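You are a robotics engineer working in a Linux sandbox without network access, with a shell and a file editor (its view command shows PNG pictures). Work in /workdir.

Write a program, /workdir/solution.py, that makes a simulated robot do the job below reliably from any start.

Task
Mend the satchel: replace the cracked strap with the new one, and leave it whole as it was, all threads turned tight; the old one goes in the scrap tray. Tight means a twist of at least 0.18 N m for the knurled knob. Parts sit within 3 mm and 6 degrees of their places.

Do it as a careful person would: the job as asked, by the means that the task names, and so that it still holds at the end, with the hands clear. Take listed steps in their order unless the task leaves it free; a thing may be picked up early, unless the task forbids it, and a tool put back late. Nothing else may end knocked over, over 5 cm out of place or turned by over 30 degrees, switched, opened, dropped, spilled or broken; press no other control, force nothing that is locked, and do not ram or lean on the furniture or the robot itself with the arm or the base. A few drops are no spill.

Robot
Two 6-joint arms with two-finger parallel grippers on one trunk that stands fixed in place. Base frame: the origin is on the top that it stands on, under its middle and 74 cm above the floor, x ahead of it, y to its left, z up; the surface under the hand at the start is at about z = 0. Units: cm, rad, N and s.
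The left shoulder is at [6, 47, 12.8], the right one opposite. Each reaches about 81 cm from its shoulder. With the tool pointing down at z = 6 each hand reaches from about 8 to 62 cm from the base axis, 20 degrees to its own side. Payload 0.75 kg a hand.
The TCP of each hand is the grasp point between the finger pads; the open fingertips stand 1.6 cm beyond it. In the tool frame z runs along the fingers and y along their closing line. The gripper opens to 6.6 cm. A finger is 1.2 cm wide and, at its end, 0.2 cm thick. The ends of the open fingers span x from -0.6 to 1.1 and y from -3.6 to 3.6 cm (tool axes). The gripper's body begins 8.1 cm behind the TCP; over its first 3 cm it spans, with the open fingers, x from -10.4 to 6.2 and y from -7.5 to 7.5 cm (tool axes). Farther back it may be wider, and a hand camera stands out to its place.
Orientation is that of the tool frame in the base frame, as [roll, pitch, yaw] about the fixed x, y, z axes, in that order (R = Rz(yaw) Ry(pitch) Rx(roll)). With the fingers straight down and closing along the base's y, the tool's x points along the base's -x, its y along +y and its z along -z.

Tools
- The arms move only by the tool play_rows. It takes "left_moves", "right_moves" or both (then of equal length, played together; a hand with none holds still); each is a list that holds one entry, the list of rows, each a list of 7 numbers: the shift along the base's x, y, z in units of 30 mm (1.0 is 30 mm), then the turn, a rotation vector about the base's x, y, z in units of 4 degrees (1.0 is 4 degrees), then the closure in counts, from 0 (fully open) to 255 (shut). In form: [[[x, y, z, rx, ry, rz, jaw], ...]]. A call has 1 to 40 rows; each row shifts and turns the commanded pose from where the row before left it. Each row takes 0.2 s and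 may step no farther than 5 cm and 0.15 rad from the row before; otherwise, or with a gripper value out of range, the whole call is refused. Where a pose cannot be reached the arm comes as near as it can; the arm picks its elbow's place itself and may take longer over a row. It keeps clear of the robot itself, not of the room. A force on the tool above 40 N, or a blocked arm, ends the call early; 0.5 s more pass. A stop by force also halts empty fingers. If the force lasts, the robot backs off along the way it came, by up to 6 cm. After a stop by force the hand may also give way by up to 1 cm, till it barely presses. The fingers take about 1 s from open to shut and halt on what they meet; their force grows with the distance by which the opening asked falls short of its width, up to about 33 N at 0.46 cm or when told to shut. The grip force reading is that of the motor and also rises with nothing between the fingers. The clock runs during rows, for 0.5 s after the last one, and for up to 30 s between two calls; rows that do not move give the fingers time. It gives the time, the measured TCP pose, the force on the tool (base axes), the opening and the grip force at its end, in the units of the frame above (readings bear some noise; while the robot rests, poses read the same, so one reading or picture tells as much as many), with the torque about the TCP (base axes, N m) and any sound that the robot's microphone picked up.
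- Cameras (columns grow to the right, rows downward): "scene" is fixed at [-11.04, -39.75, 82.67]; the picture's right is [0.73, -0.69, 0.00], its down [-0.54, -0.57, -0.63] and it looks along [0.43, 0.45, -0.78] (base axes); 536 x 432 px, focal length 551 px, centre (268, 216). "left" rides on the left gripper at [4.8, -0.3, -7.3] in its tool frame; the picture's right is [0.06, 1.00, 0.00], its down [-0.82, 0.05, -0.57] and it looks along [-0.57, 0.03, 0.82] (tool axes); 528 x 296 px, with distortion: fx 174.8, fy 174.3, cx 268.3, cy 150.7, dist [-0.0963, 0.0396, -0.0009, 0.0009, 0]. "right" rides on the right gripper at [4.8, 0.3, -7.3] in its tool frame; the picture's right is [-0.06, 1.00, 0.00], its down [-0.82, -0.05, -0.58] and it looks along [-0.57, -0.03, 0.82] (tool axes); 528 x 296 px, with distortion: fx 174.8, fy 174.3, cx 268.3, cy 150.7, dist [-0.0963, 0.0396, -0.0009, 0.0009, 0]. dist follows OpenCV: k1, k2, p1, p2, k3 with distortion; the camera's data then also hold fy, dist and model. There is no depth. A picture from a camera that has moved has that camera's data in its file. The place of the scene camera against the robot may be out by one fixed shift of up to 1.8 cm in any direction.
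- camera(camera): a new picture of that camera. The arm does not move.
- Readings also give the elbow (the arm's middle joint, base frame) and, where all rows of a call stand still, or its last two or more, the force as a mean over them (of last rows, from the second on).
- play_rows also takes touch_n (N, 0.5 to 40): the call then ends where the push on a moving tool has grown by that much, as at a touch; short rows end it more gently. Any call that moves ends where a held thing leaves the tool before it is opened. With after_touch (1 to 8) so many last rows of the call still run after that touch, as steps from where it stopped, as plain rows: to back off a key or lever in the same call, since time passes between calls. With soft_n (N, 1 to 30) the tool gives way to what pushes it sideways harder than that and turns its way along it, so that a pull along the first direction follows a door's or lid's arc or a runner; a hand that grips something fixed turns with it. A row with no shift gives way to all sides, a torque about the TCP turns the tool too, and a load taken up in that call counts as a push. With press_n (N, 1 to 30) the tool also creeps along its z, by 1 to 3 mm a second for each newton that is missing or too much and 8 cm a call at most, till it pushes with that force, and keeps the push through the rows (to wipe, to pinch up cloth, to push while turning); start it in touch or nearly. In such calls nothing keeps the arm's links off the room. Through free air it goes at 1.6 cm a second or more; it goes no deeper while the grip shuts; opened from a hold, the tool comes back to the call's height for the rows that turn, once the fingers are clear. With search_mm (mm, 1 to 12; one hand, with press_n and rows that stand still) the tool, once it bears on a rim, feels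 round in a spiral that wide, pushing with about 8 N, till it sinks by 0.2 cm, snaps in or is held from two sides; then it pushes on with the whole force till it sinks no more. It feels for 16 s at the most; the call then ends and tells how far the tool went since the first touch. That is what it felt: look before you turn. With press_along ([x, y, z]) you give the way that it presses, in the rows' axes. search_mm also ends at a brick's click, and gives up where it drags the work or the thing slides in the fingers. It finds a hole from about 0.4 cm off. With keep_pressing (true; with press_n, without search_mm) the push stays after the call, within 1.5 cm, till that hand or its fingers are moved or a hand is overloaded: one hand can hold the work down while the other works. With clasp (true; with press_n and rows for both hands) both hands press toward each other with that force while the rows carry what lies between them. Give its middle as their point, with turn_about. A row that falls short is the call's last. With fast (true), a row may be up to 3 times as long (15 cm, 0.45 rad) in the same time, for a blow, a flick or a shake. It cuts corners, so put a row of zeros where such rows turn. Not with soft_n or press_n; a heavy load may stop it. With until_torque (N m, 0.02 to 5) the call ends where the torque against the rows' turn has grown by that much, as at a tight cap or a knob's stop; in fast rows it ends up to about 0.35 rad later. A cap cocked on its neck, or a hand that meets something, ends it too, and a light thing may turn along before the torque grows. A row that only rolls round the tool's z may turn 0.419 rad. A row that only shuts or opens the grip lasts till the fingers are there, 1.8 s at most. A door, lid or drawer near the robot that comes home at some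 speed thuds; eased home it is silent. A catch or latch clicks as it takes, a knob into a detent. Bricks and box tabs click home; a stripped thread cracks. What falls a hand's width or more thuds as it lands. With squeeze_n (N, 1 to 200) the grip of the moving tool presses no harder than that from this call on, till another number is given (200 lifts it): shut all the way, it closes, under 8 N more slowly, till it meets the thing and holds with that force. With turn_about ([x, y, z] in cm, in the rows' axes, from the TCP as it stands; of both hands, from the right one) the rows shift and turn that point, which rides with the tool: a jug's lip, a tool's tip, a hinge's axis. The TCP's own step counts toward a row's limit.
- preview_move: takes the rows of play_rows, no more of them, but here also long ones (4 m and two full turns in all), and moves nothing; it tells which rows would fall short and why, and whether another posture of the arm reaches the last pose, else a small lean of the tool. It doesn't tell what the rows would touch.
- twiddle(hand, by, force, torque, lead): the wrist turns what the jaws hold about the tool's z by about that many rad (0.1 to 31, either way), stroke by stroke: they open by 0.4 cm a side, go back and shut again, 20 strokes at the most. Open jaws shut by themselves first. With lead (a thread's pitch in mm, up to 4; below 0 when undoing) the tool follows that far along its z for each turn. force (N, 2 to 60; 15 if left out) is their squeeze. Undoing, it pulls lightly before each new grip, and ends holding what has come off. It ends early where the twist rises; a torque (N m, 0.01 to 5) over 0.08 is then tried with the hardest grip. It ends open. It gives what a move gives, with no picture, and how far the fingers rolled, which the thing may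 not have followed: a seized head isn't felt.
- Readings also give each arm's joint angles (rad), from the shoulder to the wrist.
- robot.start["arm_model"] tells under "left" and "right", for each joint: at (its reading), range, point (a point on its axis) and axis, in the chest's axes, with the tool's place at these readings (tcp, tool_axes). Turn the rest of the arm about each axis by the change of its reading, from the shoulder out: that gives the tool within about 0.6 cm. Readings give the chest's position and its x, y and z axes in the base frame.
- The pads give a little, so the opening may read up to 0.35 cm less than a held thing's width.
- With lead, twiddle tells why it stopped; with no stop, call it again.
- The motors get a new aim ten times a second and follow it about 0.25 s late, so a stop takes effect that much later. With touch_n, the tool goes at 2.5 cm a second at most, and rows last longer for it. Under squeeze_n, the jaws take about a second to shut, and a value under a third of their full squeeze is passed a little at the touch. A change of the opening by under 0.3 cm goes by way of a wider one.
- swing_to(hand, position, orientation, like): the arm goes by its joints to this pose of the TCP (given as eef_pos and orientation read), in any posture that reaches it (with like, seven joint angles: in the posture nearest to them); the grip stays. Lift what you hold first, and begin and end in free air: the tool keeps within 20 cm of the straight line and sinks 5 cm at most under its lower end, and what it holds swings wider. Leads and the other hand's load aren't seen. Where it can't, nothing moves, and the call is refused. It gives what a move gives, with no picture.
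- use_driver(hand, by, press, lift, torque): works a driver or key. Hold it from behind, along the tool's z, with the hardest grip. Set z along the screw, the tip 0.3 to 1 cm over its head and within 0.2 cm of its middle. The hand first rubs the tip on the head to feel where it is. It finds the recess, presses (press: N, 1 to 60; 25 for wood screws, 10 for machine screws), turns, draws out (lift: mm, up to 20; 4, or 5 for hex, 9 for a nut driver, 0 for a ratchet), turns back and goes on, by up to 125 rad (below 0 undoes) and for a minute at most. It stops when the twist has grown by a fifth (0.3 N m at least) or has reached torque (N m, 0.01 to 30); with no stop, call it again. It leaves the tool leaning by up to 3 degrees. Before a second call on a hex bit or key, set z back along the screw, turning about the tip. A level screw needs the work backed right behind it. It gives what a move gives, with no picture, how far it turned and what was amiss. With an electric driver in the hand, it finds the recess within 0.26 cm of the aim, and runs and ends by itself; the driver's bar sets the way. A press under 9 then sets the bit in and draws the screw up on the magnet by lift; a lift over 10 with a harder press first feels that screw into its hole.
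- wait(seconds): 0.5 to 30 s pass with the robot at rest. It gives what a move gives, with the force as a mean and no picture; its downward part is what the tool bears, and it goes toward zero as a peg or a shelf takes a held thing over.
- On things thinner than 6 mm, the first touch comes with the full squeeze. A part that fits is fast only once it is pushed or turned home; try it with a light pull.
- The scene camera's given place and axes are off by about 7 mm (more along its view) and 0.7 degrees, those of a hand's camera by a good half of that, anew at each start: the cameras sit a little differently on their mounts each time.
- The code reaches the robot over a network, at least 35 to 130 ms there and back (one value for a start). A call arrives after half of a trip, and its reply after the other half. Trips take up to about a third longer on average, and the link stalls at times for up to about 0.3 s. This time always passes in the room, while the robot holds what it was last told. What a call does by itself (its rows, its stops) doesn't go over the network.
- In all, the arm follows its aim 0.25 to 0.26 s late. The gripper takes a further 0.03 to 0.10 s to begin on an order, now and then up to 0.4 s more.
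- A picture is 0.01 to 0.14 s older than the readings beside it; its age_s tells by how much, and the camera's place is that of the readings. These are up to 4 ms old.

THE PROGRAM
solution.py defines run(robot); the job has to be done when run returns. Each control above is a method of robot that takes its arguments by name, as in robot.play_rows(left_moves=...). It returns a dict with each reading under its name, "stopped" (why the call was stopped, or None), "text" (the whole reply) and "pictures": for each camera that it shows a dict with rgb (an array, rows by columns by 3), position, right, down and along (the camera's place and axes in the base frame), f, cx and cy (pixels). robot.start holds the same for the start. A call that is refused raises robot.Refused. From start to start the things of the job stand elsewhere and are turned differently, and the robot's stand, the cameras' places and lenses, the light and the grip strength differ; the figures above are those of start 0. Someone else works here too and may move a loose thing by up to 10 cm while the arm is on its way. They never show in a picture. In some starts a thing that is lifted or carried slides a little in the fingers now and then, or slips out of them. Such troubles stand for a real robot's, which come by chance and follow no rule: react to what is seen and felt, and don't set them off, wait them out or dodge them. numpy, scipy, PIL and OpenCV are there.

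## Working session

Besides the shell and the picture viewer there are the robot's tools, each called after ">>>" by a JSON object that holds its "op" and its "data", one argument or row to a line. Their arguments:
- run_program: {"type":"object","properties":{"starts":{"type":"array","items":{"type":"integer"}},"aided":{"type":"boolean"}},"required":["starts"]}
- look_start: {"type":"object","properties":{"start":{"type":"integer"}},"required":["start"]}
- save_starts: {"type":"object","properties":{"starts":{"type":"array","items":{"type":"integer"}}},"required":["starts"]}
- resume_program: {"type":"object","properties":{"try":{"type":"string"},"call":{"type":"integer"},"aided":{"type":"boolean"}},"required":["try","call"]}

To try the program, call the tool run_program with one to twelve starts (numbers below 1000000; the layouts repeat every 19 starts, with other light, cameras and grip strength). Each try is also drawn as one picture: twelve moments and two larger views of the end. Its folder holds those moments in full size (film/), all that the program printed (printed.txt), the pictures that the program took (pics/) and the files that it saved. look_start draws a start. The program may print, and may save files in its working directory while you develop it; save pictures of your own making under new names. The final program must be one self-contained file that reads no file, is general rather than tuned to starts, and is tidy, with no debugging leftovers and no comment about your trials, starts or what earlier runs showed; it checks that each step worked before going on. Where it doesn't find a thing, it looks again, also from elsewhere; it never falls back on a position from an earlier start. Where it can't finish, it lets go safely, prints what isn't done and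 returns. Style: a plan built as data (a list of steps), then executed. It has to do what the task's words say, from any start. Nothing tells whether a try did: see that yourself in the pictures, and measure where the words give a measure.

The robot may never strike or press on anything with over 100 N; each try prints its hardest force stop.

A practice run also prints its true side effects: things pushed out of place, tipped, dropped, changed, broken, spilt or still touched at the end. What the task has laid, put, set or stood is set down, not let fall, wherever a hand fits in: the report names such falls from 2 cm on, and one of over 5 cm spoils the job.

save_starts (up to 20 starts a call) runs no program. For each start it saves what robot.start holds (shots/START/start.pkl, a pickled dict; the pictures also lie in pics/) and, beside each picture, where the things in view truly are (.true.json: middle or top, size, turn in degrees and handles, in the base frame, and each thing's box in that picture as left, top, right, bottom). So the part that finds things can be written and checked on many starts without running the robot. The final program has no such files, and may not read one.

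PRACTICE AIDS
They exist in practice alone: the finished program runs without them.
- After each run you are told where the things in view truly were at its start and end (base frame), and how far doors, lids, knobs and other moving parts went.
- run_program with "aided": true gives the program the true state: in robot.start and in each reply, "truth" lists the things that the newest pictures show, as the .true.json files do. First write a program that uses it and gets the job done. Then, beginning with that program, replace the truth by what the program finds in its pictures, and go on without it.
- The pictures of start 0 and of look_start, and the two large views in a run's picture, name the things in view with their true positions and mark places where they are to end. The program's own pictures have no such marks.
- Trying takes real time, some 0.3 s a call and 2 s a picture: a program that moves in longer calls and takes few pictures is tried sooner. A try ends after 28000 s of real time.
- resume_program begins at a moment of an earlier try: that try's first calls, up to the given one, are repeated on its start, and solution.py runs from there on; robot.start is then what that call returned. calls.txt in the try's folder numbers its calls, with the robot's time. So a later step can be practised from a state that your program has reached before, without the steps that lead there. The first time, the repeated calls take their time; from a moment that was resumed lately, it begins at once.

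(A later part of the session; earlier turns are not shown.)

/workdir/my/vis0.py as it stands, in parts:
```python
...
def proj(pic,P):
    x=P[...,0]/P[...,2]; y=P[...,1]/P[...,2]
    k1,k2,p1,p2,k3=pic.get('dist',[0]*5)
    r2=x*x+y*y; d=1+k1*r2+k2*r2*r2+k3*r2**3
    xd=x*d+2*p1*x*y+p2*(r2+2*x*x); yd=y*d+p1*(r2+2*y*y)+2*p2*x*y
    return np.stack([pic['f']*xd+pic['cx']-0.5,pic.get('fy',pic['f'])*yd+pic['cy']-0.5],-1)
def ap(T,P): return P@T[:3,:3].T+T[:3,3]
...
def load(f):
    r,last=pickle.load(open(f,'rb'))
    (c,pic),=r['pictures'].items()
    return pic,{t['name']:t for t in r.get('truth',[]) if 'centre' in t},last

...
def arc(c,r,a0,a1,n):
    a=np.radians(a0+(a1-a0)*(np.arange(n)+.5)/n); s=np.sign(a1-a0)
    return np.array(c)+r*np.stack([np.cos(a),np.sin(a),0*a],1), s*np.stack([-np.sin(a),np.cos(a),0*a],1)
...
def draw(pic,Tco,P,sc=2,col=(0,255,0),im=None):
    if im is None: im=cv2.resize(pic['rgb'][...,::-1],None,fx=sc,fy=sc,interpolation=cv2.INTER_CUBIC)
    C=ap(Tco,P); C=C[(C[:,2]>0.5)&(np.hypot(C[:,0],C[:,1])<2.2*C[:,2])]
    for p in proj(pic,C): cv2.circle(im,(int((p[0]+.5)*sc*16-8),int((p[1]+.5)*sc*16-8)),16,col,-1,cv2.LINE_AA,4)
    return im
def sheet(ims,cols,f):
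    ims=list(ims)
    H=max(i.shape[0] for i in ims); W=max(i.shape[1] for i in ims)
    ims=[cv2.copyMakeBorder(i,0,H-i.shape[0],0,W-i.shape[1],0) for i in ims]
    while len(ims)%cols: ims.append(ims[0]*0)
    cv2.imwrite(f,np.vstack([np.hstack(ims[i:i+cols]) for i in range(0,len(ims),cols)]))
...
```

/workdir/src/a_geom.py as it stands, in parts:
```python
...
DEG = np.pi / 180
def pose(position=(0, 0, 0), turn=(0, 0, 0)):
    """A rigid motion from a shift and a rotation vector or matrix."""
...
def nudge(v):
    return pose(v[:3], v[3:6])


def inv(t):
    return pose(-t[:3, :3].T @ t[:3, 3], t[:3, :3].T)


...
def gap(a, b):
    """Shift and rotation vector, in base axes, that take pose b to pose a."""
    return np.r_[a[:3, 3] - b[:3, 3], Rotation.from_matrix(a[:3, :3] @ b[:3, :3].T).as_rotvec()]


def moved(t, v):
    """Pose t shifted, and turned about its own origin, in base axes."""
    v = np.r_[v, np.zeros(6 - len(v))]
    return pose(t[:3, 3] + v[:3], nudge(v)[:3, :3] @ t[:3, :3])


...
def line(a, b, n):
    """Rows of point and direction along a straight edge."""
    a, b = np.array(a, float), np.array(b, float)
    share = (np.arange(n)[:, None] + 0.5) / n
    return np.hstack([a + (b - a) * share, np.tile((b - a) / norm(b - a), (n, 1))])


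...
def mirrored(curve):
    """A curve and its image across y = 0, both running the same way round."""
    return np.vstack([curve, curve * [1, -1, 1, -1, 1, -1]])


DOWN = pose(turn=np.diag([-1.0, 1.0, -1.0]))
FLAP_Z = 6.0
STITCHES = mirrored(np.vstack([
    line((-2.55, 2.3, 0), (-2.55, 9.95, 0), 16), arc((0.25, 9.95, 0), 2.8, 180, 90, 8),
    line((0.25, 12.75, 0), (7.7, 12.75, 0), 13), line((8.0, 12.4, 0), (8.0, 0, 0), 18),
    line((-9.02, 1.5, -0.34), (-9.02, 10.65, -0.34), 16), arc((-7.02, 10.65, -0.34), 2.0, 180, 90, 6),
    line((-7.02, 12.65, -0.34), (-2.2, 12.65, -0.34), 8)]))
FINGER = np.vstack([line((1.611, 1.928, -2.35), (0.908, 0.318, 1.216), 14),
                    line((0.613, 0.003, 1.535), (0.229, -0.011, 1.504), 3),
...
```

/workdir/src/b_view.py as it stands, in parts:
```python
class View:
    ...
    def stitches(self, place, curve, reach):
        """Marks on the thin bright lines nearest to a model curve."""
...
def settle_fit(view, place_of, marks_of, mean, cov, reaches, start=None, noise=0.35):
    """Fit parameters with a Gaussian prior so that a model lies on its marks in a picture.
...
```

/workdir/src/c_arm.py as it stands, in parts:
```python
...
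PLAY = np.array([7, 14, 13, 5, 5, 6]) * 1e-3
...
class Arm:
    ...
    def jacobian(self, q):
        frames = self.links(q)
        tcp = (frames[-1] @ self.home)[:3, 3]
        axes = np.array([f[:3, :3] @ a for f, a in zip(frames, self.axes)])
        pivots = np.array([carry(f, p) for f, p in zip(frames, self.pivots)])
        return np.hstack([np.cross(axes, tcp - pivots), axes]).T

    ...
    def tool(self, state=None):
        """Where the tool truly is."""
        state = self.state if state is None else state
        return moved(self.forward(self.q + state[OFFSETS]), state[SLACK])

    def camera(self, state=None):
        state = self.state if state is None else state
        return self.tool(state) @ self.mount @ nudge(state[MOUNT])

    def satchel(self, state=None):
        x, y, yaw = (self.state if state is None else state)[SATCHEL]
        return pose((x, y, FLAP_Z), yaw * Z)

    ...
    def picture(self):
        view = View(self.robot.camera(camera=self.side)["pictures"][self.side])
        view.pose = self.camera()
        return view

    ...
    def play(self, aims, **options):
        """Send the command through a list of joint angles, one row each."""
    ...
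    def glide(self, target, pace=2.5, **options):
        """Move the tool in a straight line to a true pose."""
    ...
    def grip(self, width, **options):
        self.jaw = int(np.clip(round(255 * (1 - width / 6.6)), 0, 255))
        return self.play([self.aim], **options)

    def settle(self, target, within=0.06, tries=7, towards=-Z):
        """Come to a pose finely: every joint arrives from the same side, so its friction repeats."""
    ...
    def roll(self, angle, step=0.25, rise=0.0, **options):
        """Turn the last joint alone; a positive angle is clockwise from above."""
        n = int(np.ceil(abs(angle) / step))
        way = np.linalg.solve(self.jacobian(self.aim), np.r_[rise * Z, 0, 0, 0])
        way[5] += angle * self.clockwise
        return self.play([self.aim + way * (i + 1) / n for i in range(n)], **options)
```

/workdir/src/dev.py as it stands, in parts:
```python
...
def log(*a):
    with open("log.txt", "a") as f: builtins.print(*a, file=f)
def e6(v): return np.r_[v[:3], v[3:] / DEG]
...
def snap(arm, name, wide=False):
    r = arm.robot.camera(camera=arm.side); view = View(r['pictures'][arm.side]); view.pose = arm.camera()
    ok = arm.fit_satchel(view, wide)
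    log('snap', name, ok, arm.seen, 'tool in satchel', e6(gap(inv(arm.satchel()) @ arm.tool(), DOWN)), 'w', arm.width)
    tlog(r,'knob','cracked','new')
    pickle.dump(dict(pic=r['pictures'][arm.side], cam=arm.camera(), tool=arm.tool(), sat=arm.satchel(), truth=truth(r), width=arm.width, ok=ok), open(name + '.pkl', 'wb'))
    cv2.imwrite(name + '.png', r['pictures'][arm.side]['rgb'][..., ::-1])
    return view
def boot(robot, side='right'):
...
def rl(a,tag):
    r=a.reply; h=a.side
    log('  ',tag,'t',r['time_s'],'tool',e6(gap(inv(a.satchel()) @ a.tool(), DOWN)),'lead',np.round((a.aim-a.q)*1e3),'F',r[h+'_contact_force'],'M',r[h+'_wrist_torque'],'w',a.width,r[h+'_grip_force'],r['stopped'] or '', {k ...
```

```bash
cd /workdir; cat runs/012_start5/log.txt | cut -c1-230; ls runs/012_start5 runs/012_start5/*/ | head -80; cat my/vis0.py my/mont.py
```

```text
left mount True [ 0.16 -0.    0.41 -0.15  0.25 -0.09]
right mount True [ 0.34  0.28  0.11 -0.34 -0.27 -0.25]
snap b0 True 74 tool in satchel [-1.36 -4.59 12.68 -6.39 -0.36  0.1 ] w 6.59
    true new strap [22.3, -29.0, 1.4] 18.0 0 [0.8, 2.0]
    true knurled knob [26.7, -1.4, 7.2] -86.0 0 [6.4, 8.0]
    true cracked strap [24.1, -1.6, 6.6] -86.0 0 [6.0, 7.2]
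every row is in reach
snap b1 True 85 tool in satchel [-1.84 -0.24  7.69 -0.79  0.24  0.11] w 6.59
    true new strap [22.3, -29.0, 1.4] 18.0 0 [0.8, 2.0]
    true knurled knob [26.7, -1.4, 7.2] -86.0 0 [6.4, 8.0]
    true cracked strap [24.1, -1.6, 6.6] -86.0 0 [6.0, 7.2]
snap b2 True 80 tool in satchel [-0.28 -0.08  3.92 -1.08  0.28 -0.05] w 4.0
    true new strap [22.3, -29.0, 1.4] 18.0 0 [0.8, 2.0]
    true knurled knob [26.7, -1.4, 7.2] -86.0 0 [6.4, 8.0]
    true cracked strap [24.1, -1.6, 6.6] -86.0 0 [6.0, 7.2]
clockwise 1.0 [1.15 0.52 1.23 0.06 1.34 1.09]
   settled t 23.3 tool [-0.03 -0.02  2.37 -0.08  0.02 -0.03] lead [ 4. -4. -4.  3.  0. -7.] F [0.4, -0.2, 1.0] M [-0.02, 0.0, -0.06] w 4.0 0.1  
[-0.03 -0.03  0.07 -0.08  0.01 -0.03]
   centred t 24.1 tool [-0.03 -0.17  2.38 -0.54 -0.04  0.03] lead [ -4. -19. -17.   2.  -0.  -1.] F [-0.9, -1.5, 0.0] M [-0.06, 0.01, 0.01] w 4.0 0.0  
   grip t 25.5 tool [ 0.02 -0.08  2.47 -0.35 -0.16  0.03] lead [ -4. -19. -14.   2.   1.  -2.] F [-0.2, -0.2, 0.4] M [0.04, -0.06, -0.02] w 2.54 18.2  
   loosen t 26.2 tool [-0.   -0.07  2.46 -0.27 -0.03  1.13] lead [ -3. -19. -14.  -0.   1. -11.] F [0.0, -0.5, -0.3] M [0.05, -0.05, -0.17] w 2.54 19.0  
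   loosen t 27.0 tool [-0.   -0.07  2.47 -0.28  0.01  2.83] lead [ -3. -19. -14.  -1.   0. -11.] F [-1.0, -0.8, -0.2] M [-0.07, 0.01, -0.18] w 2.54 18.4  
   loosen t 27.8 tool [ 0.04 -0.06  2.47 -0.19 -0.04  4.56] lead [ -2. -19. -14.  -1.   2. -11.] F [-0.6, 0.2, 0.2] M [-0.08, 0.02, -0.18] w 2.54 18.7  
   loosen t 28.5 tool [ 0.03 -0.06  2.46 -0.16  0.04  6.46] lead [ -2. -19. -14.  -2.   2.  -6.] F [-0.2, -0.7, -0.7] M [-0.06, 0.08, -0.14] w 2.53 18.8  
   loosen t 29.4 tool [ 0.03 -0.05  2.47 -0.17 -0.01  8.2 ] lead [ -2. -19. -14.  -1.   2.  -7.] F [-0.5, -0.8, -0.6] M [0.0, -0.05, -0.09] w 2.53 18.3  
   loosen t 30.2 tool [ 0.03 -0.03  2.48 -0.15 -0.09  9.81] lead [ -3. -19. -14.   0.   3. -10.] F [-0.4, -1.6, 0.2] M [0.06, -0.01, -0.12] w 2.53 18.1  
   loosen t 31.0 tool [ 0.01 -0.06  2.48 -0.24  0.02 11.28] lead [ -3. -19. -13.  -1.   0. -14.] F [0.0, -0.5, -0.6] M [0.03, 0.09, -0.15] w 2.53 17.9  
   loosen t 31.9 tool [ 0.01 -0.04  2.49 -0.16  0.04 13.2 ] lead [ -2. -19. -13.  -2.   1. -10.] F [0.1, 0.5, 0.0] M [-0.01, -0.05, -0.2] w 2.53 18.0  
   loosen t 32.6 tool [ 0.01 -0.04  2.49 -0.1   0.11 14.97] lead [ -2. -19. -14.  -3.   1.  -8.] F [-1.1, 0.0, 0.2] M [-0.05, 0.04, -0.21] w 2.51 17.5  
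   loosen t 33.4 tool [ 0.   -0.04  2.49 -0.18  0.04 16.48] lead [ -3. -19. -13.  -1.   1. -13.] F [-1.7, 0.5, 0.4] M [0.06, 0.07, -0.16] w 2.51 17.1  
   rolled t 36.4 tool [ -0.33  -0.05   2.51   0.75   0.79 179.31] lead [ -7. -19. -13.  -5.  -6. -14.] F [-3.6, -2.3, -0.5] M [0.12, 0.09, -0.05] w 2.51 17.7  
   back t 40.5 tool [ 0.02  0.02  2.51 -0.08 -0.13  0.64] lead [ -3. -19. -14.  -0.   5.  11.] F [0.2, -1.4, 0.0] M [0.03, 0.01, 0.01] w 4.02 0.0  
snap s0 True 81 tool in satchel [-0.1   0.04  2.52 -0.22 -0.1   0.37] w 4.02
    true new strap [22.3, -29.0, 1.4] 18.0 0 [0.8, 2.0]
    true knurled knob [26.9, -1.4, 7.2] 80.0 0 [6.4, 8.0]
    true cracked strap [24.2, -1.6, 6.6] -86.0 0 [6.0, 7.2]
   settled t 44.5 tool [ 0.04  0.01  2.34  0.01 -0.06 -0.01] lead [  5. -10.  -7.   1.   5.  -4.] F [0.3, 1.3, 0.8] M [-0.05, 0.02, 0.0] w 4.02 0.0  
[ 0.04  0.01 -0.01  0.02 -0.06 -0.01]
   centred t 45.3 tool [ 0.06 -0.1   2.35 -0.23 -0.09 -0.01] lead [ -2. -23. -21.  -2.   6.   2.] F [-0.2, 0.2, -2.1] M [-0.05, 0.02, -0.01] w 4.02 0.0  
   grip t 46.9 tool [ 0.09 -0.11  2.37 -0.24 -0.18  0.  ] lead [ -2. -23. -21.  -1.   6.   2.] F [-0.9, 0.6, -0.4] M [0.11, 0.08, -0.03] w 2.51 19.2  
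   rolled t 50.0 tool [ -0.27  -0.1    2.46   0.25   1.04 179.49] lead [ -7. -23. -19.  -1.  -4. -13.] F [-2.0, -2.7, 0.3] M [0.04, 0.05, -0.1] w 2.51 19.0  
   back t 54.2 tool [ 0.13  0.1   2.7   0.08 -0.44  0.5 ] lead [ -3. -22. -12.   1.   4.   9.] F [0.1, 1.5, 0.0] M [0.04, 0.04, 0.04] w 4.02 0.1  
snap s1 True 84 tool in satchel [-0.1   0.18  2.7   0.17 -0.4   0.11] w 4.02
    true new strap [22.3, -29.0, 1.4] 18.0 0 [0.8, 2.0]
    true knurled knob [27.1, -1.4, 7.3] -100.0 0 [6.5, 8.1]
    true cracked strap [24.5, -1.6, 6.6] -86.0 0 [6.0, 7.2]
   settled t 60.2 tool [ 0.02  0.08  2.46  0.13 -0.18 -0.21] lead [ 5. -9. -5.  4.  5. -9.] F [0.3, 0.2, 1.3] M [-0.05, 0.02, 0.01] w 4.02 0.2  
[ 0.02  0.08  0.06  0.14 -0.18 -0.21]
   centred t 61.0 tool [-0.05 -0.04  2.6  -0.24 -0.01 -0.15] lead [ -2. -22. -16.  -2.  -2.   0.] F [-1.3, -1.5, -0.2] M [0.04, -0.02, 0.03] w 4.02 0.0  
   grip t 62.5 tool [ 0.   -0.05  2.64 -0.24 -0.11 -0.15] lead [ -2. -21. -15.  -0.  -2.   0.] F [-1.7, -1.1, -0.9] M [0.14, 0.02, -0.01] w 2.51 18.5  
   rolled t 65.7 tool [ -0.3    0.04   2.69   0.37   0.35 179.51] lead [ -5. -21. -16.  -5.  -4.  -9.] F [-1.0, -2.8, -0.7] M [0.09, 0.01, -0.07] w 2.51 18.9  
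   back t 69.8 tool [ 0.01  0.17  2.78  0.24 -0.32  0.47] lead [ -3. -21. -13.  -1.   4.  10.] F [0.8, 1.2, -1.2] M [0.04, 0.01, 0.03] w 4.02 0.2  
snap s2 True 84 tool in satchel [-0.14  0.13  2.78  0.23 -0.28  0.41] w 4.02
    true new strap [22.3, -29.0, 1.4] 18.0 0 [0.8, 2.0]
    true knurled knob [27.2, -1.4, 7.3] 80.0 0 [6.5, 8.1]
    true cracked strap [24.6, -1.6, 6.6] -86.0 0 [6.0, 7.2]
   settled t 79.8 tool [ 0.03 -0.04  2.3   0.16  0.01  0.07] lead [  6.  -6. -16.  -1.  14.  -2.] F [-0.8, 0.2, 0.6] M [0.0, 0.01, -0.07] w 4.02 0.0  
[ 0.04 -0.04 -0.15  0.16  0.02  0.07]
   centred t 80.6 tool [-0.03 -0.22  2.27 -0.49  0.07  0.14] lead [ -2. -21. -26.  -1.   6.   2.] F [-1.0, -1.4, -1.7] M [-0.01, 0.04, 0.01] w 4.02 0.0  
   grip t 82.1 tool [ 0.01 -0.12  2.37 -0.35 -0.1   0.12] lead [ -3. -21. -21.   1.   6.   0.] F [-0.1, 0.7, 0.3] M [0.01, 0.04, -0.06] w 2.51 18.4  
   rolled t 85.4 tool [ -0.32  -0.13   2.43   0.72   0.86 179.42] lead [ -6. -21. -22.  -5.  -1. -14.] F [-1.9, -0.9, -0.4] M [-0.02, 0.11, -0.04] w 2.51 17.7  
   back t 89.7 tool [-0.03 -0.06  2.5  -0.19 -0.18  0.63] lead [ -4. -20. -22.   1.   7.   8.] F [-0.9, -1.0, -0.9] M [0.0, -0.01, 0.05] w 4.02 0.1  
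snap s3 True 82 tool in satchel [-0.18  0.02  2.47 -0.15 -0.15  0.47] w 4.02
    true new strap [22.3, -29.0, 1.4] 18.0 0 [0.8, 2.0]
    true knurled knob [27.4, -1.5, 7.4] -100.0 0 [6.6, 8.2]
    true cracked strap [24.8, -1.7, 6.6] -85.0 0 [6.0, 7.2]
   settled t 91.8 tool [-0.04 -0.02  2.58 -0.14 -0.17  0.18] lead [  4.  -5. -12.   4.   8.  -3.] F [-0.1, 1.0, 1.2] M [-0.03, -0.02, -0.07] w 4.02 0.2  
[-0.04 -0.02  0.08 -0.13 -0.18  0.18]
   centred t 92.6 tool [-0.05 -0.19  2.6  -0.62 -0.12  0.17] lead [ -2. -19. -25.   0.   6.   2.] F [-2.2, -3.3, -1.6] M [0.06, 0.04, 0.0] w 4.02 0.1  
   grip t 94.1 tool [-0.03 -0.09  2.64 -0.42 -0.22  0.01] lead [ -3. -19. -24.   0.   9.  -1.] F [0.1, -0.7, -0.3] M [0.05, -0.05, 0.02] w 2.51 18.8  
   rolled t 97.3 tool [ -0.41  -0.04   2.69   0.51   0.93 179.74] lead [ -7. -20. -23.  -6.   2.  -9.] F [-3.0, -4.3, 0.7] M [0.08, -0.02, -0.09] w 2.51 18.6  
   back t 101.5 tool [ 0.04  0.08  2.78 -0.02 -0.37  0.45] lead [ -3. -20. -19.  -1.  12.   7.] F [0.0, 1.4, 1.1] M [0.0, 0.01, -0.02] w 4.02 0.1  
snap s4 True 81 tool in satchel [-0.03  0.09  2.81 -0.08 -0.37  0.4 ] w 4.02
    true new strap [22.3, -29.0, 1.4] 18.0 0 [0.8, 2.0]
    true knurled knob [27.5, -1.5, 7.4] 81.0 0 [6.6, 8.2]
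    true cracked strap [24.8, -1.7, 6.6] -85.0 0 [6.0, 7.2]
   settled t 107.5 tool [-0.04 -0.02  2.48 -0.1  -0.08  0.01] lead [  4.  -6. -15.   4.  11.  -7.] F [0.2, 0.0, 1.0] M [0.01, 0.05, -0.03] w 4.02 0.1  
[-0.04 -0.02 -0.07 -0.1  -0.08  0.01]
   centred t 108.3 tool [-0.03 -0.12  2.6  -0.47  0.03  0.01] lead [ -2. -21. -21.  -0.   4.   0.] F [-1.2, -2.4, -1.5] M [0.01, -0.01, -0.05] w 4.02 0.0  
   grip t 109.7 tool [-0.   -0.04  2.62 -0.28 -0.08  0.02] lead [ -2. -21. -21.  -0.   7.   0.] F [-0.7, -1.0, 0.3] M [0.07, -0.07, -0.02] w 2.51 17.3  
   rolled t 112.8 tool [ -0.37   0.09   2.68   0.37   0.41 179.65] lead [ -8. -20. -21.  -4.   5. -11.] F [-2.2, -2.6, 1.7] M [0.01, -0.05, -0.08] w 2.51 17.6  
   pull t 114.0 tool [  -0.38   -0.12    2.72   -0.65   -1.24 -179.93] lead [ -7. -37. -43.  -3.  11.  -2.] F [-1.3, -2.3, -10.7] M [0.11, 0.04, -0.01] w 2.51 18.1  
   back t 118.9 tool [-0.05  0.03  2.78 -0.11 -0.04  0.57] lead [ -3. -19. -19.  -2.   6.  10.] F [-0.7, -0.1, 0.0] M [0.05, -0.04, 0.04] w 4.02 0.0  
snap s5 True 84 tool in satchel [-0.22  0.02  2.75 -0.16 -0.01  0.39] w 4.02
    true new strap [22.3, -29.0, 1.4] 18.0 0 [0.8, 2.0]
    true knurled knob [27.6, -1.4, 7.5] -99.0 0 [6.7, 8.3]
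    true cracked strap [25.0, -1.6, 6.6] -85.0 0 [6.0, 7.2]
   settled t 132.7 tool [ 0.07 -0.13  2.49  0.08  0.05  0.02] lead [  7.  -5. -19.   1.  14.  -5.] F [0.0, 0.6, 0.3] M [-0.04, 0.0, -0.04] w 4.02 0.0  
[ 0.07 -0.13 -0.11  0.07  0.06  0.02]
   centred t 133.5 tool [-0.01 -0.28  2.51 -0.22  0.25 -0.  ] lead [ -1. -19. -31.  -4.  11.  -1.] F [-0.8, -2.3, -0.5] M [0.02, 0.01, -0.01] w 4.02 0.1  
   grip t 134.9 tool [-0.01 -0.16  2.64 -0.12  0.15  0.02] lead [ -2. -20. -25.  -3.   9.  -2.] F [-0.5, 0.3, 0.3] M [-0.06, 0.04, 0.01] w 2.51 18.0  
   rolled t 138.0 tool [ -0.22  -0.19   2.66   0.33   0.83 179.58] lead [ -7. -20. -25.   1.   3. -15.] F [-1.9, -4.0, 0.6] M [0.04, -0.03, -0.08] w 2.51 18.7  
   pull t 139.2 tool [ -0.13  -0.16   2.85   0.23   0.71 179.84] lead [ -6. -36. -42.   1.  16.  -9.] F [-0.6, 0.2, -6.1] M [0.02, 0.05, -0.09] w 2.51 18.7  
   back t 144.1 tool [ 0.01  0.02  2.74  0.23 -0.1   0.84] lead [ -4. -20. -23.  -2.  14.  10.] F [1.4, 2.4, 0.6] M [-0.06, 0.0, 0.03] w 4.02 0.1  
snap s6 True 84 tool in satchel [-0.35  0.1   2.77  0.26 -0.13  0.5 ] w 4.02
    true new strap [22.3, -29.0, 1.4] 18.0 0 [0.8, 2.0]
    true knurled knob [28.0, -1.5, 7.5] 81.0 0 [6.7, 8.3]
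    true cracked strap [25.4, -1.7, 6.6] -85.0 0 [6.0, 7.2]
   settled t 148.2 tool [-0.04 -0.    2.59 -0.08  0.04  0.18] lead [  6.  -5. -19.   1.  13.  -4.] F [0.5, 0.4, 0.5] M [-0.01, 0.03, -0.05] w 4.02 0.0  
[-0.04 -0.   -0.06 -0.08  0.03  0.18]
   centred t 148.9 tool [-0.02 -0.16  2.71 -0.6   0.04  0.26] lead [ -1. -18. -28.  -0.   6.   2.] F [-1.8, -2.2, 0.4] M [0.02, 0.04, -0.03] w 4.02 0.0  
   grip t 150.3 tool [ 0.01 -0.05  2.74 -0.3  -0.06  0.26] lead [ -1. -18. -27.  -1.  11.   2.] F [-0.9, -0.3, -0.2] M [-0.03, -0.08, -0.01] w 2.51 18.8  
   rolled t 153.4 tool [ -0.43   0.04   2.8    0.52   0.79 179.81] lead [ -8. -18. -27.  -4.   5. -12.] F [-3.0, -3.9, -0.1] M [0.07, -0.01, -0.09] w 2.51 18.7  
   pull t 154.6 tool [ -0.25  -0.05   3.15   0.58   1.12 179.87] lead [ -4. -34. -38.  -3.   6.  -7.] F [-1.9, -3.7, -12.3] M [0.12, 0.05, -0.04] w 2.51 19.1  
snap free False 22 tool in satchel [   0.21   -0.11    3.15   -0.63   -1.26 -179.75] w 2.51
    true new strap [22.3, -29.0, 1.4] 18.0 0 [0.8, 2.0]
    true knurled knob [28.3, -1.5, 7.9] -98.0 2 [7.1, 8.8]
    true cracked strap [25.6, -1.8, 6.9] -85.0 2 [6.1, 7.7]
snap up False 14 tool in satchel [  -0.2    -0.9     3.35   -3.     -5.8  -179.68] w 2.53
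    true new strap [22.3, -29.0, 1.4] 18.0 0 [0.8, 2.0]
    true knurled knob [27.9, -2.4, 8.0] -98.0 3 [7.2, 8.9]
    true cracked strap [25.2, -2.7, 7.1] -84.0 3 [6.2, 8.0]
runs/012_start5:
b0.pkl
b0.png
b1.pkl
b1.png
b2.pkl
b2.png
calls.txt
film
film.png
free.pkl
free.png
log.txt
pics
printed.txt
s0.pkl
s0.png
s1.pkl
s1.png
s2.pkl
s2.png
s3.pkl
s3.png
s4.pkl
s4.png
s5.pkl
s5.png
s6.pkl
s6.png
solution.py
up.pkl
up.png

runs/012_start5/film/:
00_0s.png
01_10s.png
02_23s.png
03_43s.png
04_56s.png
05_70s.png
06_82s.png
07_97s.png
08_110s.png
09_131s.png
10_146s.png
11_156s.png

runs/012_start5/pics/:
000_left.json
000_left.png
000_right.json
000_right.png
000_scene.json
000_scene.png
003_left.json
003_left.png
007_right.json
007_right.png
009_right.json
009_right.png
013_right.json
013_right.png
016_right.json
016_right.png
041_right.json
041_right.png
051_right.json
051_right.png
063_right.json
063_right.png
077_right.json
077_right.png
085_right.json
085_right.png
099_right.json
099_right.png
117_right.json
117_right.png
126_right.json
126_right.png
import numpy as np, cv2, pickle, json
from scipy.spatial.transform import Rotation as Rot
def T_of(p,R):
    T=np.eye(4); T[:3,:3]=R; T[:3,3]=p; return T
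def Rz(a): return Rot.from_euler('z',a,degrees=True).as_matrix()
def camT(pic):
    R=np.array([pic['right'],pic['down'],pic['along']]).T
    u,_,v=np.linalg.svd(R)
    return T_of(pic['position'],u@v)
def proj(pic,P):
    x=P[...,0]/P[...,2]; y=P[...,1]/P[...,2]
    k1,k2,p1,p2,k3=pic.get('dist',[0]*5)
    r2=x*x+y*y; d=1+k1*r2+k2*r2*r2+k3*r2**3
    xd=x*d+2*p1*x*y+p2*(r2+2*x*x); yd=y*d+p1*(r2+2*y*y)+2*p2*x*y
    return np.stack([pic['f']*xd+pic['cx']-0.5,pic.get('fy',pic['f'])*yd+pic['cy']-0.5],-1)
def ap(T,P): return P@T[:3,:3].T+T[:3,3]
def rect(pic,Tco,u0,u1,v0,v1,res,z=0):
    U,V=np.meshgrid(np.arange(u0,u1,res),np.arange(v1,v0,-res))
    P=ap(Tco,np.stack([U,V,U*0+z],-1))
    q=proj(pic,P).astype(np.float32); q[P[...,2]<0.5]=-10
    return cv2.remap(pic['rgb'],q[...,0],q[...,1],cv2.INTER_CUBIC)
def load(f):
    r,last=pickle.load(open(f,'rb'))
    (c,pic),=r['pictures'].items()
    return pic,{t['name']:t for t in r.get('truth',[]) if 'centre' in t},last

def delta(x):
    return T_of(x[:3],Rot.from_rotvec(x[3:]).as_matrix())
def seg(a,b,n):
    t=(np.arange(n)+.5)/n
    a=np.array(a,float);b=np.array(b,float)
    return a+(b-a)*t[:,None], np.tile((b-a)/np.linalg.norm(b-a),(n,1))
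def arc(c,r,a0,a1,n):
    a=np.radians(a0+(a1-a0)*(np.arange(n)+.5)/n); s=np.sign(a1-a0)
    return np.array(c)+r*np.stack([np.cos(a),np.sin(a),0*a],1), s*np.stack([-np.sin(a),np.cos(a),0*a],1)
SP0=np.array([-2.55,8.0,12.75,2.8,-9.02,12.65,2.0,-0.34])
def stitches(sp=SP0):
    ff,fr,fw,r1,bf,bw,r2,bz=sp
    parts=[]
    for s in (1,-1):
        parts+=[seg((ff,s*2.3,0),(ff,s*(fw-r1),0),14),arc((ff+r1,s*(fw-r1),0),r1,180,180-90*s,7),seg((ff+r1,s*fw,0),(fr-.3,s*fw,0),13),seg((fr,s*(fw-.3),0),(fr,0,0),18),
                seg((bf,s*1.5,bz),(bf,s*(bw-r2),bz),16),arc((bf+r2,s*(bw-r2),bz),r2,180,180-90*s,6),seg((bf+r2,s*bw,bz),(-2.2,s*bw,bz),8)]
    return np.vstack([p[0] for p in parts]),np.vstack([p[1] for p in parts])
def samp(img,q):
    sh=q.shape[:-1]
    q=q.reshape(sh[0],-1,2).astype(np.float32)
    o=cv2.remap(img,q[...,0],q[...,1],cv2.INTER_LINEAR,borderMode=cv2.BORDER_REPLICATE)
    return o.reshape(sh+img.shape[2:])
def ridges(pic,Tco,P,D,reach):
    rgb=pic['rgb'].astype(np.float32); H,W=rgb.shape[:2]
    g=np.log(rgb[...,1]+rgb[...,2]+20)
    C=ap(Tco,P); q=proj(pic,C); t=proj(pic,ap(Tco,P+0.02*D))-q
    t/=np.linalg.norm(t,axis=1,keepdims=True); n=np.stack([-t[:,1],t[:,0]],1)
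    ok=(C[:,2]>2)&(np.hypot(C[:,0],C[:,1])<1.95*C[:,2])&(q[:,0]>3)&(q[:,0]<W-4)&(q[:,1]>3)&(q[:,1]<H-4)
    w=6
    s=np.arange(-2*reach-w,2*reach+w+1)*0.5
    pts=q[:,None,None]+s[None,:,None,None]*n[:,None,None]+np.arange(-3,4)[None,None,:,None]*t[:,None,None]
    pr=samp(g,pts).mean(2)
    r=pr[:,w:-w]-np.maximum(pr[:,:-2*w],pr[:,2*w:])
    r2=pr[:,w:-w]-0.5*(pr[:,:-2*w]+pr[:,2*w:])
    i=np.clip(np.argmax(r,1),1,r.shape[1]-2); a=np.arange(len(i))
    # centroid
    off=np.zeros(len(i))
    for j in a:
        k=i[j]+w; p=pr[j,k-5:k+6]; p=np.exp(p); base=max(p[0],p[-1]); v=np.clip(p-(base+0.4*(p.max()-base)),0,None)
        off[j]=s[k]+(v@np.arange(-5,6))*0.5/max(v.sum(),1e-6)
    st=r[a,i]
    ok&=st>0.25
    return q+off[:,None]*n,n,ok,st
from scipy.optimize import least_squares
def fit_satchel(pic,Tco,sp=SP0,reaches=(24,16,10,6,3,3)):
    P,D=stitches(sp)
    for reach in reaches:
        q,n,ok,st=ridges(pic,Tco,P,D,reach)
        def f(x): return np.r_[((proj(pic,ap(Tco@delta(x),P[ok]))-q[ok])*n[ok]).sum(1),x[:3]*0.2,x[3:]*5]
        r=least_squares(f,np.zeros(6),loss='cauchy',f_scale=max(reach/5,0.5))
        Tco=Tco@delta(r.x)
    res=r.fun[:-6]
    ok[ok]=np.abs(res)<1.2
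    return Tco,ok,q,n,np.sqrt(np.mean(res[np.abs(res)<1.2]**2)) if ok.any() else 9
def draw(pic,Tco,P,sc=2,col=(0,255,0),im=None):
    if im is None: im=cv2.resize(pic['rgb'][...,::-1],None,fx=sc,fy=sc,interpolation=cv2.INTER_CUBIC)
    C=ap(Tco,P); C=C[(C[:,2]>0.5)&(np.hypot(C[:,0],C[:,1])<2.2*C[:,2])]
    for p in proj(pic,C): cv2.circle(im,(int((p[0]+.5)*sc*16-8),int((p[1]+.5)*sc*16-8)),16,col,-1,cv2.LINE_AA,4)
    return im
def sheet(ims,cols,f):
    ims=list(ims)
    H=max(i.shape[0] for i in ims); W=max(i.shape[1] for i in ims)
    ims=[cv2.copyMakeBorder(i,0,H-i.shape[0],0,W-i.shape[1],0) for i in ims]
    while len(ims)%cols: ims.append(ims[0]*0)
    cv2.imwrite(f,np.vstack([np.hstack(ims[i:i+cols]) for i in range(0,len(ims),cols)]))
class Kin:
    def __init__(s,start,h):
        m=start['arm_model'][h]; ix=[0,1,3,4,5,6]
        s.at=np.array(m['at'])[ix]; s.pt=np.array(m['point'])[ix]+start['chest position']; s.ax=np.array(m['axis'])[ix]
        s.ax/=np.linalg.norm(s.ax,axis=1,keepdims=True)
        u,_,v=np.linalg.svd(np.array(m['tool_axes']).T)
        s.T0=T_of(np.array(m['tcp'])+start['chest position'],u@v)
    def fk(s,q):
        T=np.eye(4)
        for p,a,d in zip(s.pt,s.ax,q-s.at):
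            R=Rot.from_rotvec(a*d).as_matrix(); T=T@T_of(p-R@p,R)
        return T@s.T0
def toolT(last,h): return T_of(last[h+'_eef_pos'],Rot.from_euler('xyz',last[h+'_orientation']).as_matrix())
def qof(last,h): return np.array(last[h+'_joint angles'])[[0,1,3,4,5,6]]
def err6(A,B): return np.r_[A[:3,3]-B[:3,3],np.degrees(Rot.from_matrix(A[:3,:3]@B[:3,:3].T).as_rotvec())]
def mount0(h):
    s=1 if h=='right' else -1
    return T_of([4.8,0.28*s,-7.33],Rot.from_euler('xyz',[-35.1,0,90+3.43*s],degrees=True).as_matrix())
def finger_pts(V,width,n=10):
    Ps=[];Ds=[];Sg=[]
    for sg in (1,-1):
        for j,(a,b) in enumerate(V):
            f=np.array([1,sg,1]); o=np.array([0,width/2,0])
            P,D=seg((a+o)*f,(b+o)*f,n if j!=1 else 3); Ps.append(P);Ds.append(D);Sg.append(np.full(len(P),sg))
    return np.vstack(Ps),np.vstack(Ds),np.concatenate(Sg)
def edges(pic,g,Tco,P,D,sign,reach,thr):
    H,W=g.shape[:2]
    C=ap(Tco,P); q=proj(pic,C); t=proj(pic,ap(Tco,P+0.02*D))-q
    t/=np.linalg.norm(t,axis=1,keepdims=True); n=np.stack([-t[:,1],t[:,0]],1)*sign[:,None]
    s=np.arange(-2*reach-4,2*reach+5)*0.5
    pts=q[:,None,None]+s[None,:,None,None]*n[:,None,None]+np.arange(-2,3)[None,None,:,None]*t[:,None,None]
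    pr=samp(g,pts).mean(2)
    lg=np.log(pr+8); r=lg[:,8:]-lg[:,:-8]
    dark=pr[:,:-8]<70
    r=r*dark
    i=np.argmax(r,1); a=np.arange(len(i)); off=np.zeros(len(i))
    for j in a:
        k=np.clip(i[j]+5,6,len(s)-7); d=np.clip(np.diff(pr[j,k-6:k+7]),0,None)**2
        off[j]=s[k]+(d@(np.arange(12)-5.5))*0.5/max(d.sum(),1e-6)
    q=q+off[:,None]*n
    ok=(r[a,i]>thr)&(q[:,0]>3)&(q[:,0]<W-4)&(q[:,1]>3)&(q[:,1]<H-4)
    return q,n,ok
def fit_mount(pic,M,V,width,reaches=(40,25,12,6,3)):
    P,D,sg=finger_pts(V,width); g=pic['rgb'].max(2).astype(np.float32)
    x=np.zeros(6)
    for reach in reaches:
        q,n,ok=edges(pic,g,np.linalg.inv(M@delta(x)),P,D,sg*1.0,reach,0.45)
        def f(x): return np.r_[((proj(pic,ap(np.linalg.inv(M@delta(x)),P[ok]))-q[ok])*n[ok]).sum(1),x[:3]/0.4*0.3,x[3:]/0.005*max(0.3,reach/5)]
        r=least_squares(f,x,loss='soft_l1' if reach>12 else 'cauchy',f_scale=max(reach/6,0.5)); x=r.x
    res=r.fun[:-6]; ok[ok]=np.abs(res)<2
    return x,ok,q,n,np.sqrt(np.mean(res[np.abs(res)<2]**2))
import sys, cv2, numpy as np
# usage: mont.py out cols scale [rot] files...
out=sys.argv[1]; cols=int(sys.argv[2]); sc=float(sys.argv[3]); fs=sys.argv[4:]
rot=False
if fs[0]=='rot': rot=True; fs=fs[1:]
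ims=[]
for f in fs:
    im=cv2.imread(f)
    if rot: im=im[::-1,::-1].copy()
    im=cv2.resize(im,None,fx=sc,fy=sc,interpolation=cv2.INTER_CUBIC if sc>=1 else cv2.INTER_AREA)
    cv2.putText(im,'/'.join(f.split('/')[-3:]).replace('runs/','').replace('.png',''),(4,14),0,0.45,(0,255,0),1)
    ims.append(im)
H=max(i.shape[0] for i in ims); W=max(i.shape[1] for i in ims)
ims=[cv2.copyMakeBorder(i,0,H-i.shape[0],0,W-i.shape[1],0) for i in ims]
while len(ims)%cols: ims.append(ims[0]*0)
cv2.imwrite(out,np.vstack([np.hstack(ims[i:i+cols]) for i in range(0,len(ims),cols)]))
```

View /workdir/start0/pics/000_scene.png

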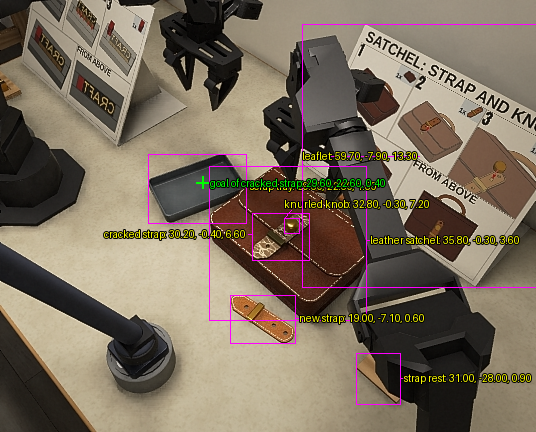

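```bash
cd /workdir; cat > my/k1.py <<'E'
import sys; sys.path.insert(0,'/workdir/my')
from vis0 import *
ims=[]
for n in ['b0','b1','b2','s0','s3','s6']:
    d=pickle.load(open(f'runs/012_start5/{n}.pkl','rb'))
    pic=d['pic']; T=np.linalg.inv(d['cam'])@d['sat']
    c=proj(pic,ap(T,np.array([[0,0,1.2]])))[0]
    sc=6
    P=np.vstack([arc((0,0,z),1.3,0,360,40)[0] for z in (0.4,1.7)]+[np.array([[0,0,2.0]])])
    im=draw(pic,T,P,sc=sc)
    x,y=(c*sc).astype(int); im=cv2.copyMakeBorder(im,300,300,300,300,0)
    ims.append(im[y+300-260:y+300+260,x+300-260:x+300+260])
sheet(ims,3,'my/a.png')
E
python my/k1.py
```

```text
(no output)
```

View /workdir/my/a.png

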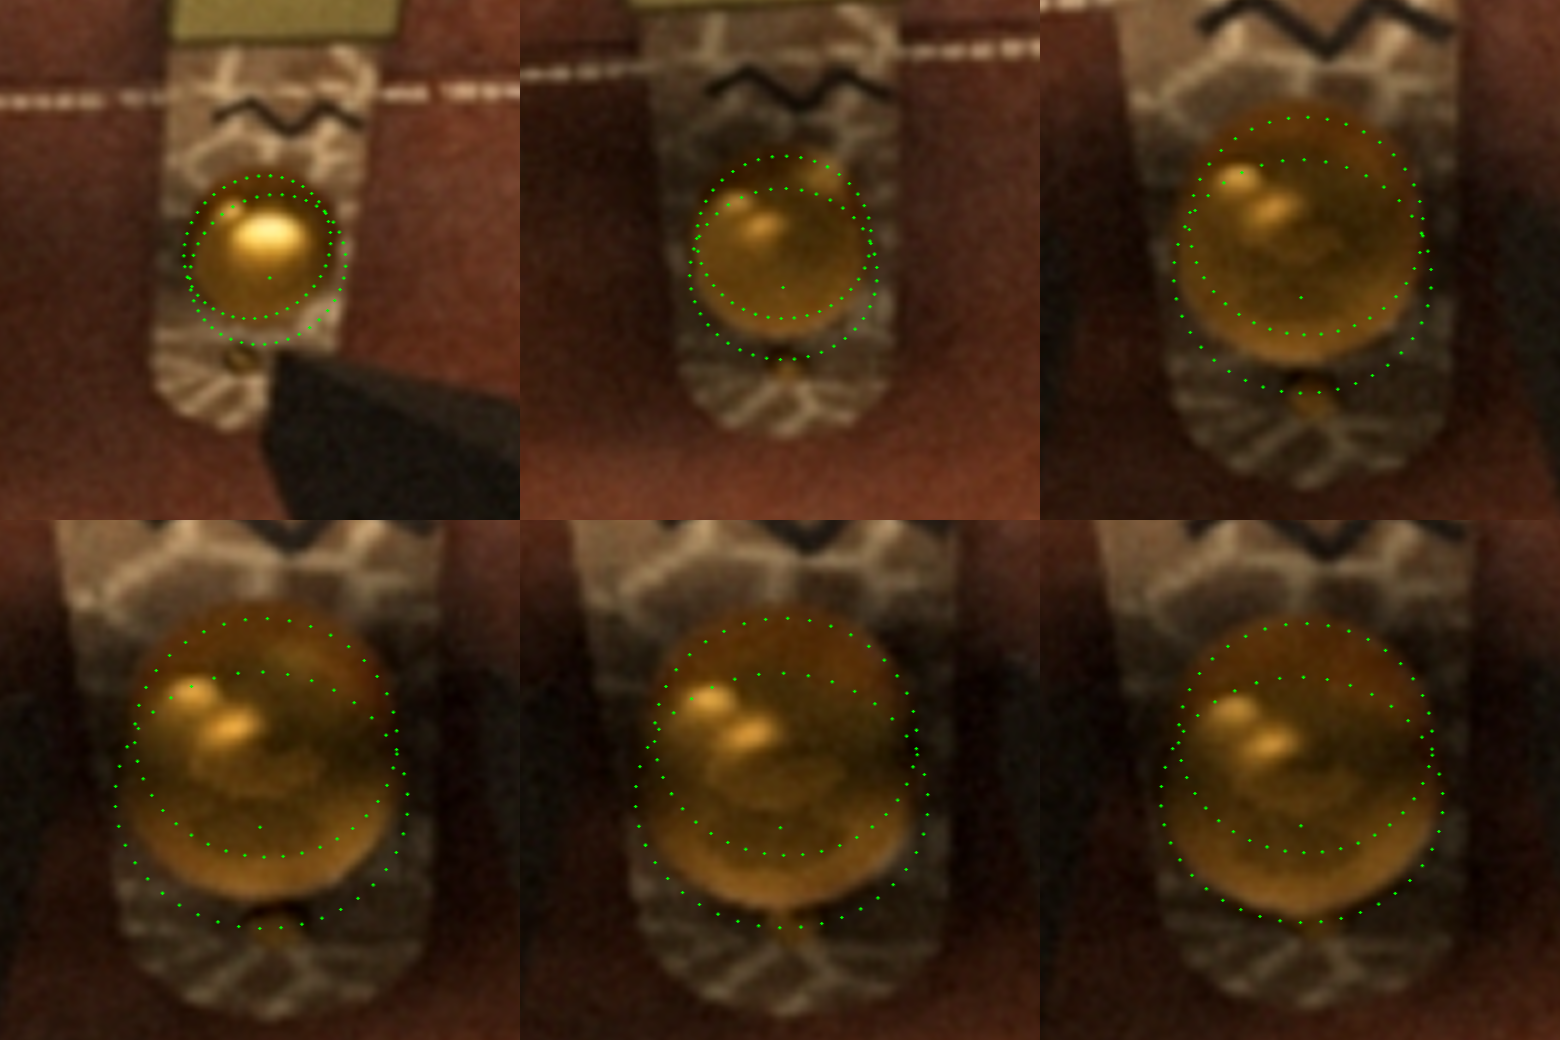

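```bash
cd /workdir; python my/mont.py my/a.png 2 1.5 runs/012_start5/b0.png runs/012_start5/s6.png runs/012_start5/free.png runs/012_start5/up.png
```

```text
(no output)
```

View /workdir/my/a.png

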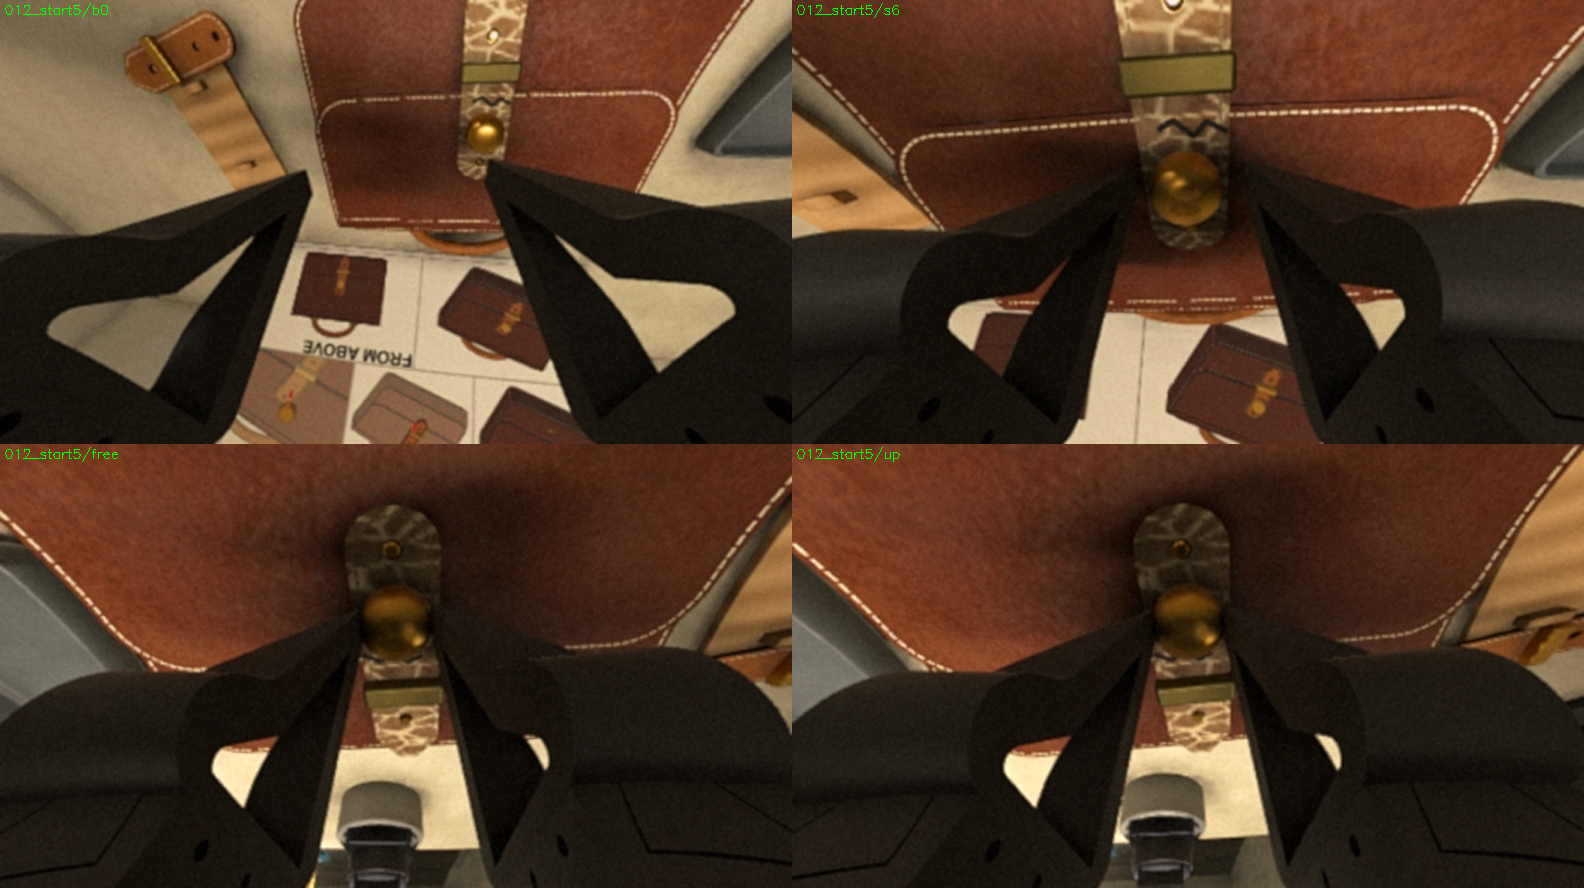

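```bash
cd /workdir/src; python - <<'E'
import re
s=open('a_geom.py').read()
old=s[s.index('STITCHES ='):s.index('FINGER =')]
new='''STITCHES = mirrored(np.vstack([
    line((-2.3, 2.3, 0), (-2.3, 9.95, 0), 16), arc((0.5, 9.95, 0), 2.8, 180, 90, 8),
    line((0.5, 12.75, 0), (7.95, 12.75, 0), 13), line((8.25, 12.4, 0), (8.25, 0, 0), 18),
    line((-8.77, 2.0, -0.34), (-8.77, 10.65, -0.34), 16), arc((-6.77, 10.65, -0.34), 2.0, 180, 90, 6),
    line((-6.77, 12.65, -0.34), (-1.95, 12.65, -0.34), 8)]))
'''
open('a_geom.py','w').write(s.replace(old,new))
E
cat > x4.py <<'E'
def relative(a, view):
    base = inv(a.camera()) @ a.satchel()
    v, cov, marks = settle_fit(view, lambda v: base @ nudge(v), lambda p, r: view.stitches(p, STITCHES, r), np.zeros(6), np.diag(np.r_[[0.5]*3, [2*DEG]*3]**2), (16, 10, 5, 3, 3))
    t = inv(base @ nudge(v)) @ inv(a.camera()) @ a.tool()
    log('   relative', len(marks), e6(gap(t, DOWN)))
    return t
def run(robot):
    arms = boot(robot); a = arms['right']
    def at(u,v,z,yaw=0): return a.satchel() @ pose((u, v, z), yaw*DEG*Z) @ DOWN
    a.glide(at(-2,0,8)); snap(a,'b1')
    a.glide(at(0,0,4.5)); a.grip(4.0); snap(a,'b2')
    a.glide(at(0,0,2.8)); total=0
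    for i in range(14):
        e=a.settle(at(0,0,2.3+0.016*total)); rl(a,'settled')
        q6=a.aim[5]; a.roll(2.95-q6); rl(a,'wound')
        a.grip(0,squeeze_n=20); rl(a,'grip')
        if total<20:
            a.roll(-np.pi); rl(a,'half'); a.roll(-(5.9-np.pi)); rl(a,'rolled'); total+=5.9
            a.grip(4.0); a.roll(q6+2.95); rl(a,'back'); snap(a,f's{i}')
            continue
        a.roll(q6-2.95); total+=2.95-q6; rl(a,'rolled'); log('total',total/2/np.pi)
        t0=relative(a,a.picture())
        aim=a.aim.copy(); up=np.linalg.solve(a.jacobian(aim), np.r_[Z*0.3, 0, 0, 0]); up+=np.sign(up)*PLAY*[0,2,2,0,0,0]
        a.play([aim+up]*3); rl(a,'pull')
        t1=relative(a,a.picture())
        if t1[2,3]-t0[2,3]>0.15: 
            snap(a,'free'); break
        a.play([aim]); a.grip(4.0); snap(a,f's{i}')
    else: return
    a.glide(moved(a.tool(),Z*3)); snap(a,'up')
    a.glide(at(3,-7,4)); snap(a,'over')
E
cat > build.sh <<'E'
cd /workdir/src; cat a_geom.py b_view.py c_arm.py dev.py "$@" > ../solution.py
E
sh build.sh x4.py
```

```text
(no output)
```

>>> {"op": "run_program", "data": {
  "starts": [5],
  "aided": true
}}

```text
start 5: the program ran to its end; ended at 195 s after 140 calls; force stops 0; side effects: sa knob is still touched; picture: runs/013_start5/film.png
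truly, at the start (base frame, cm): leather satchel middle [29.7, -1.2, 3.6], turned -86.0 degrees; new strap middle [22.3, -29.0, 1.4], turned 18.0 degrees; knurled knob middle [26.7, -1.4, 7.2], turned -86.0 degrees; cracked strap middle [24.1, -1.6, 6.6], turned -86.0 degrees; scrap tray top [20.7, 24.0, 0.4], turned -91.0 degrees; strap rest middle [29.1, -27.1, 0.9], turned -73.0 degrees; leaflet middle [53.9, -5.2, 13.3], turned -90.0 degrees; scrap tray middle [20.7, 24.0, 1.3], turned -91.0 degrees
truly, at the end (base frame, cm): leather satchel middle [27.6, -1.6, 3.6], turned -87.0 degrees; new strap middle [22.3, -29.0, 1.4], turned 18.0 degrees; knurled knob middle [27.4, -8.6, 7.7], turned -57.0 degrees; cracked strap middle [22.1, -1.9, 6.6], turned -87.0 degrees; scrap tray top [20.7, 24.0, 0.4], turned -91.0 degrees; strap rest middle [29.1, -27.1, 0.9], turned -73.0 degrees; scrap tray middle [20.7, 24.0, 1.3], turned -91.0 degrees; leaflet middle [53.9, -5.2, 13.3], turned -90.0 degrees; leaflet middle [29.9, 65.5, 13.3], turned -90.0 degrees
```

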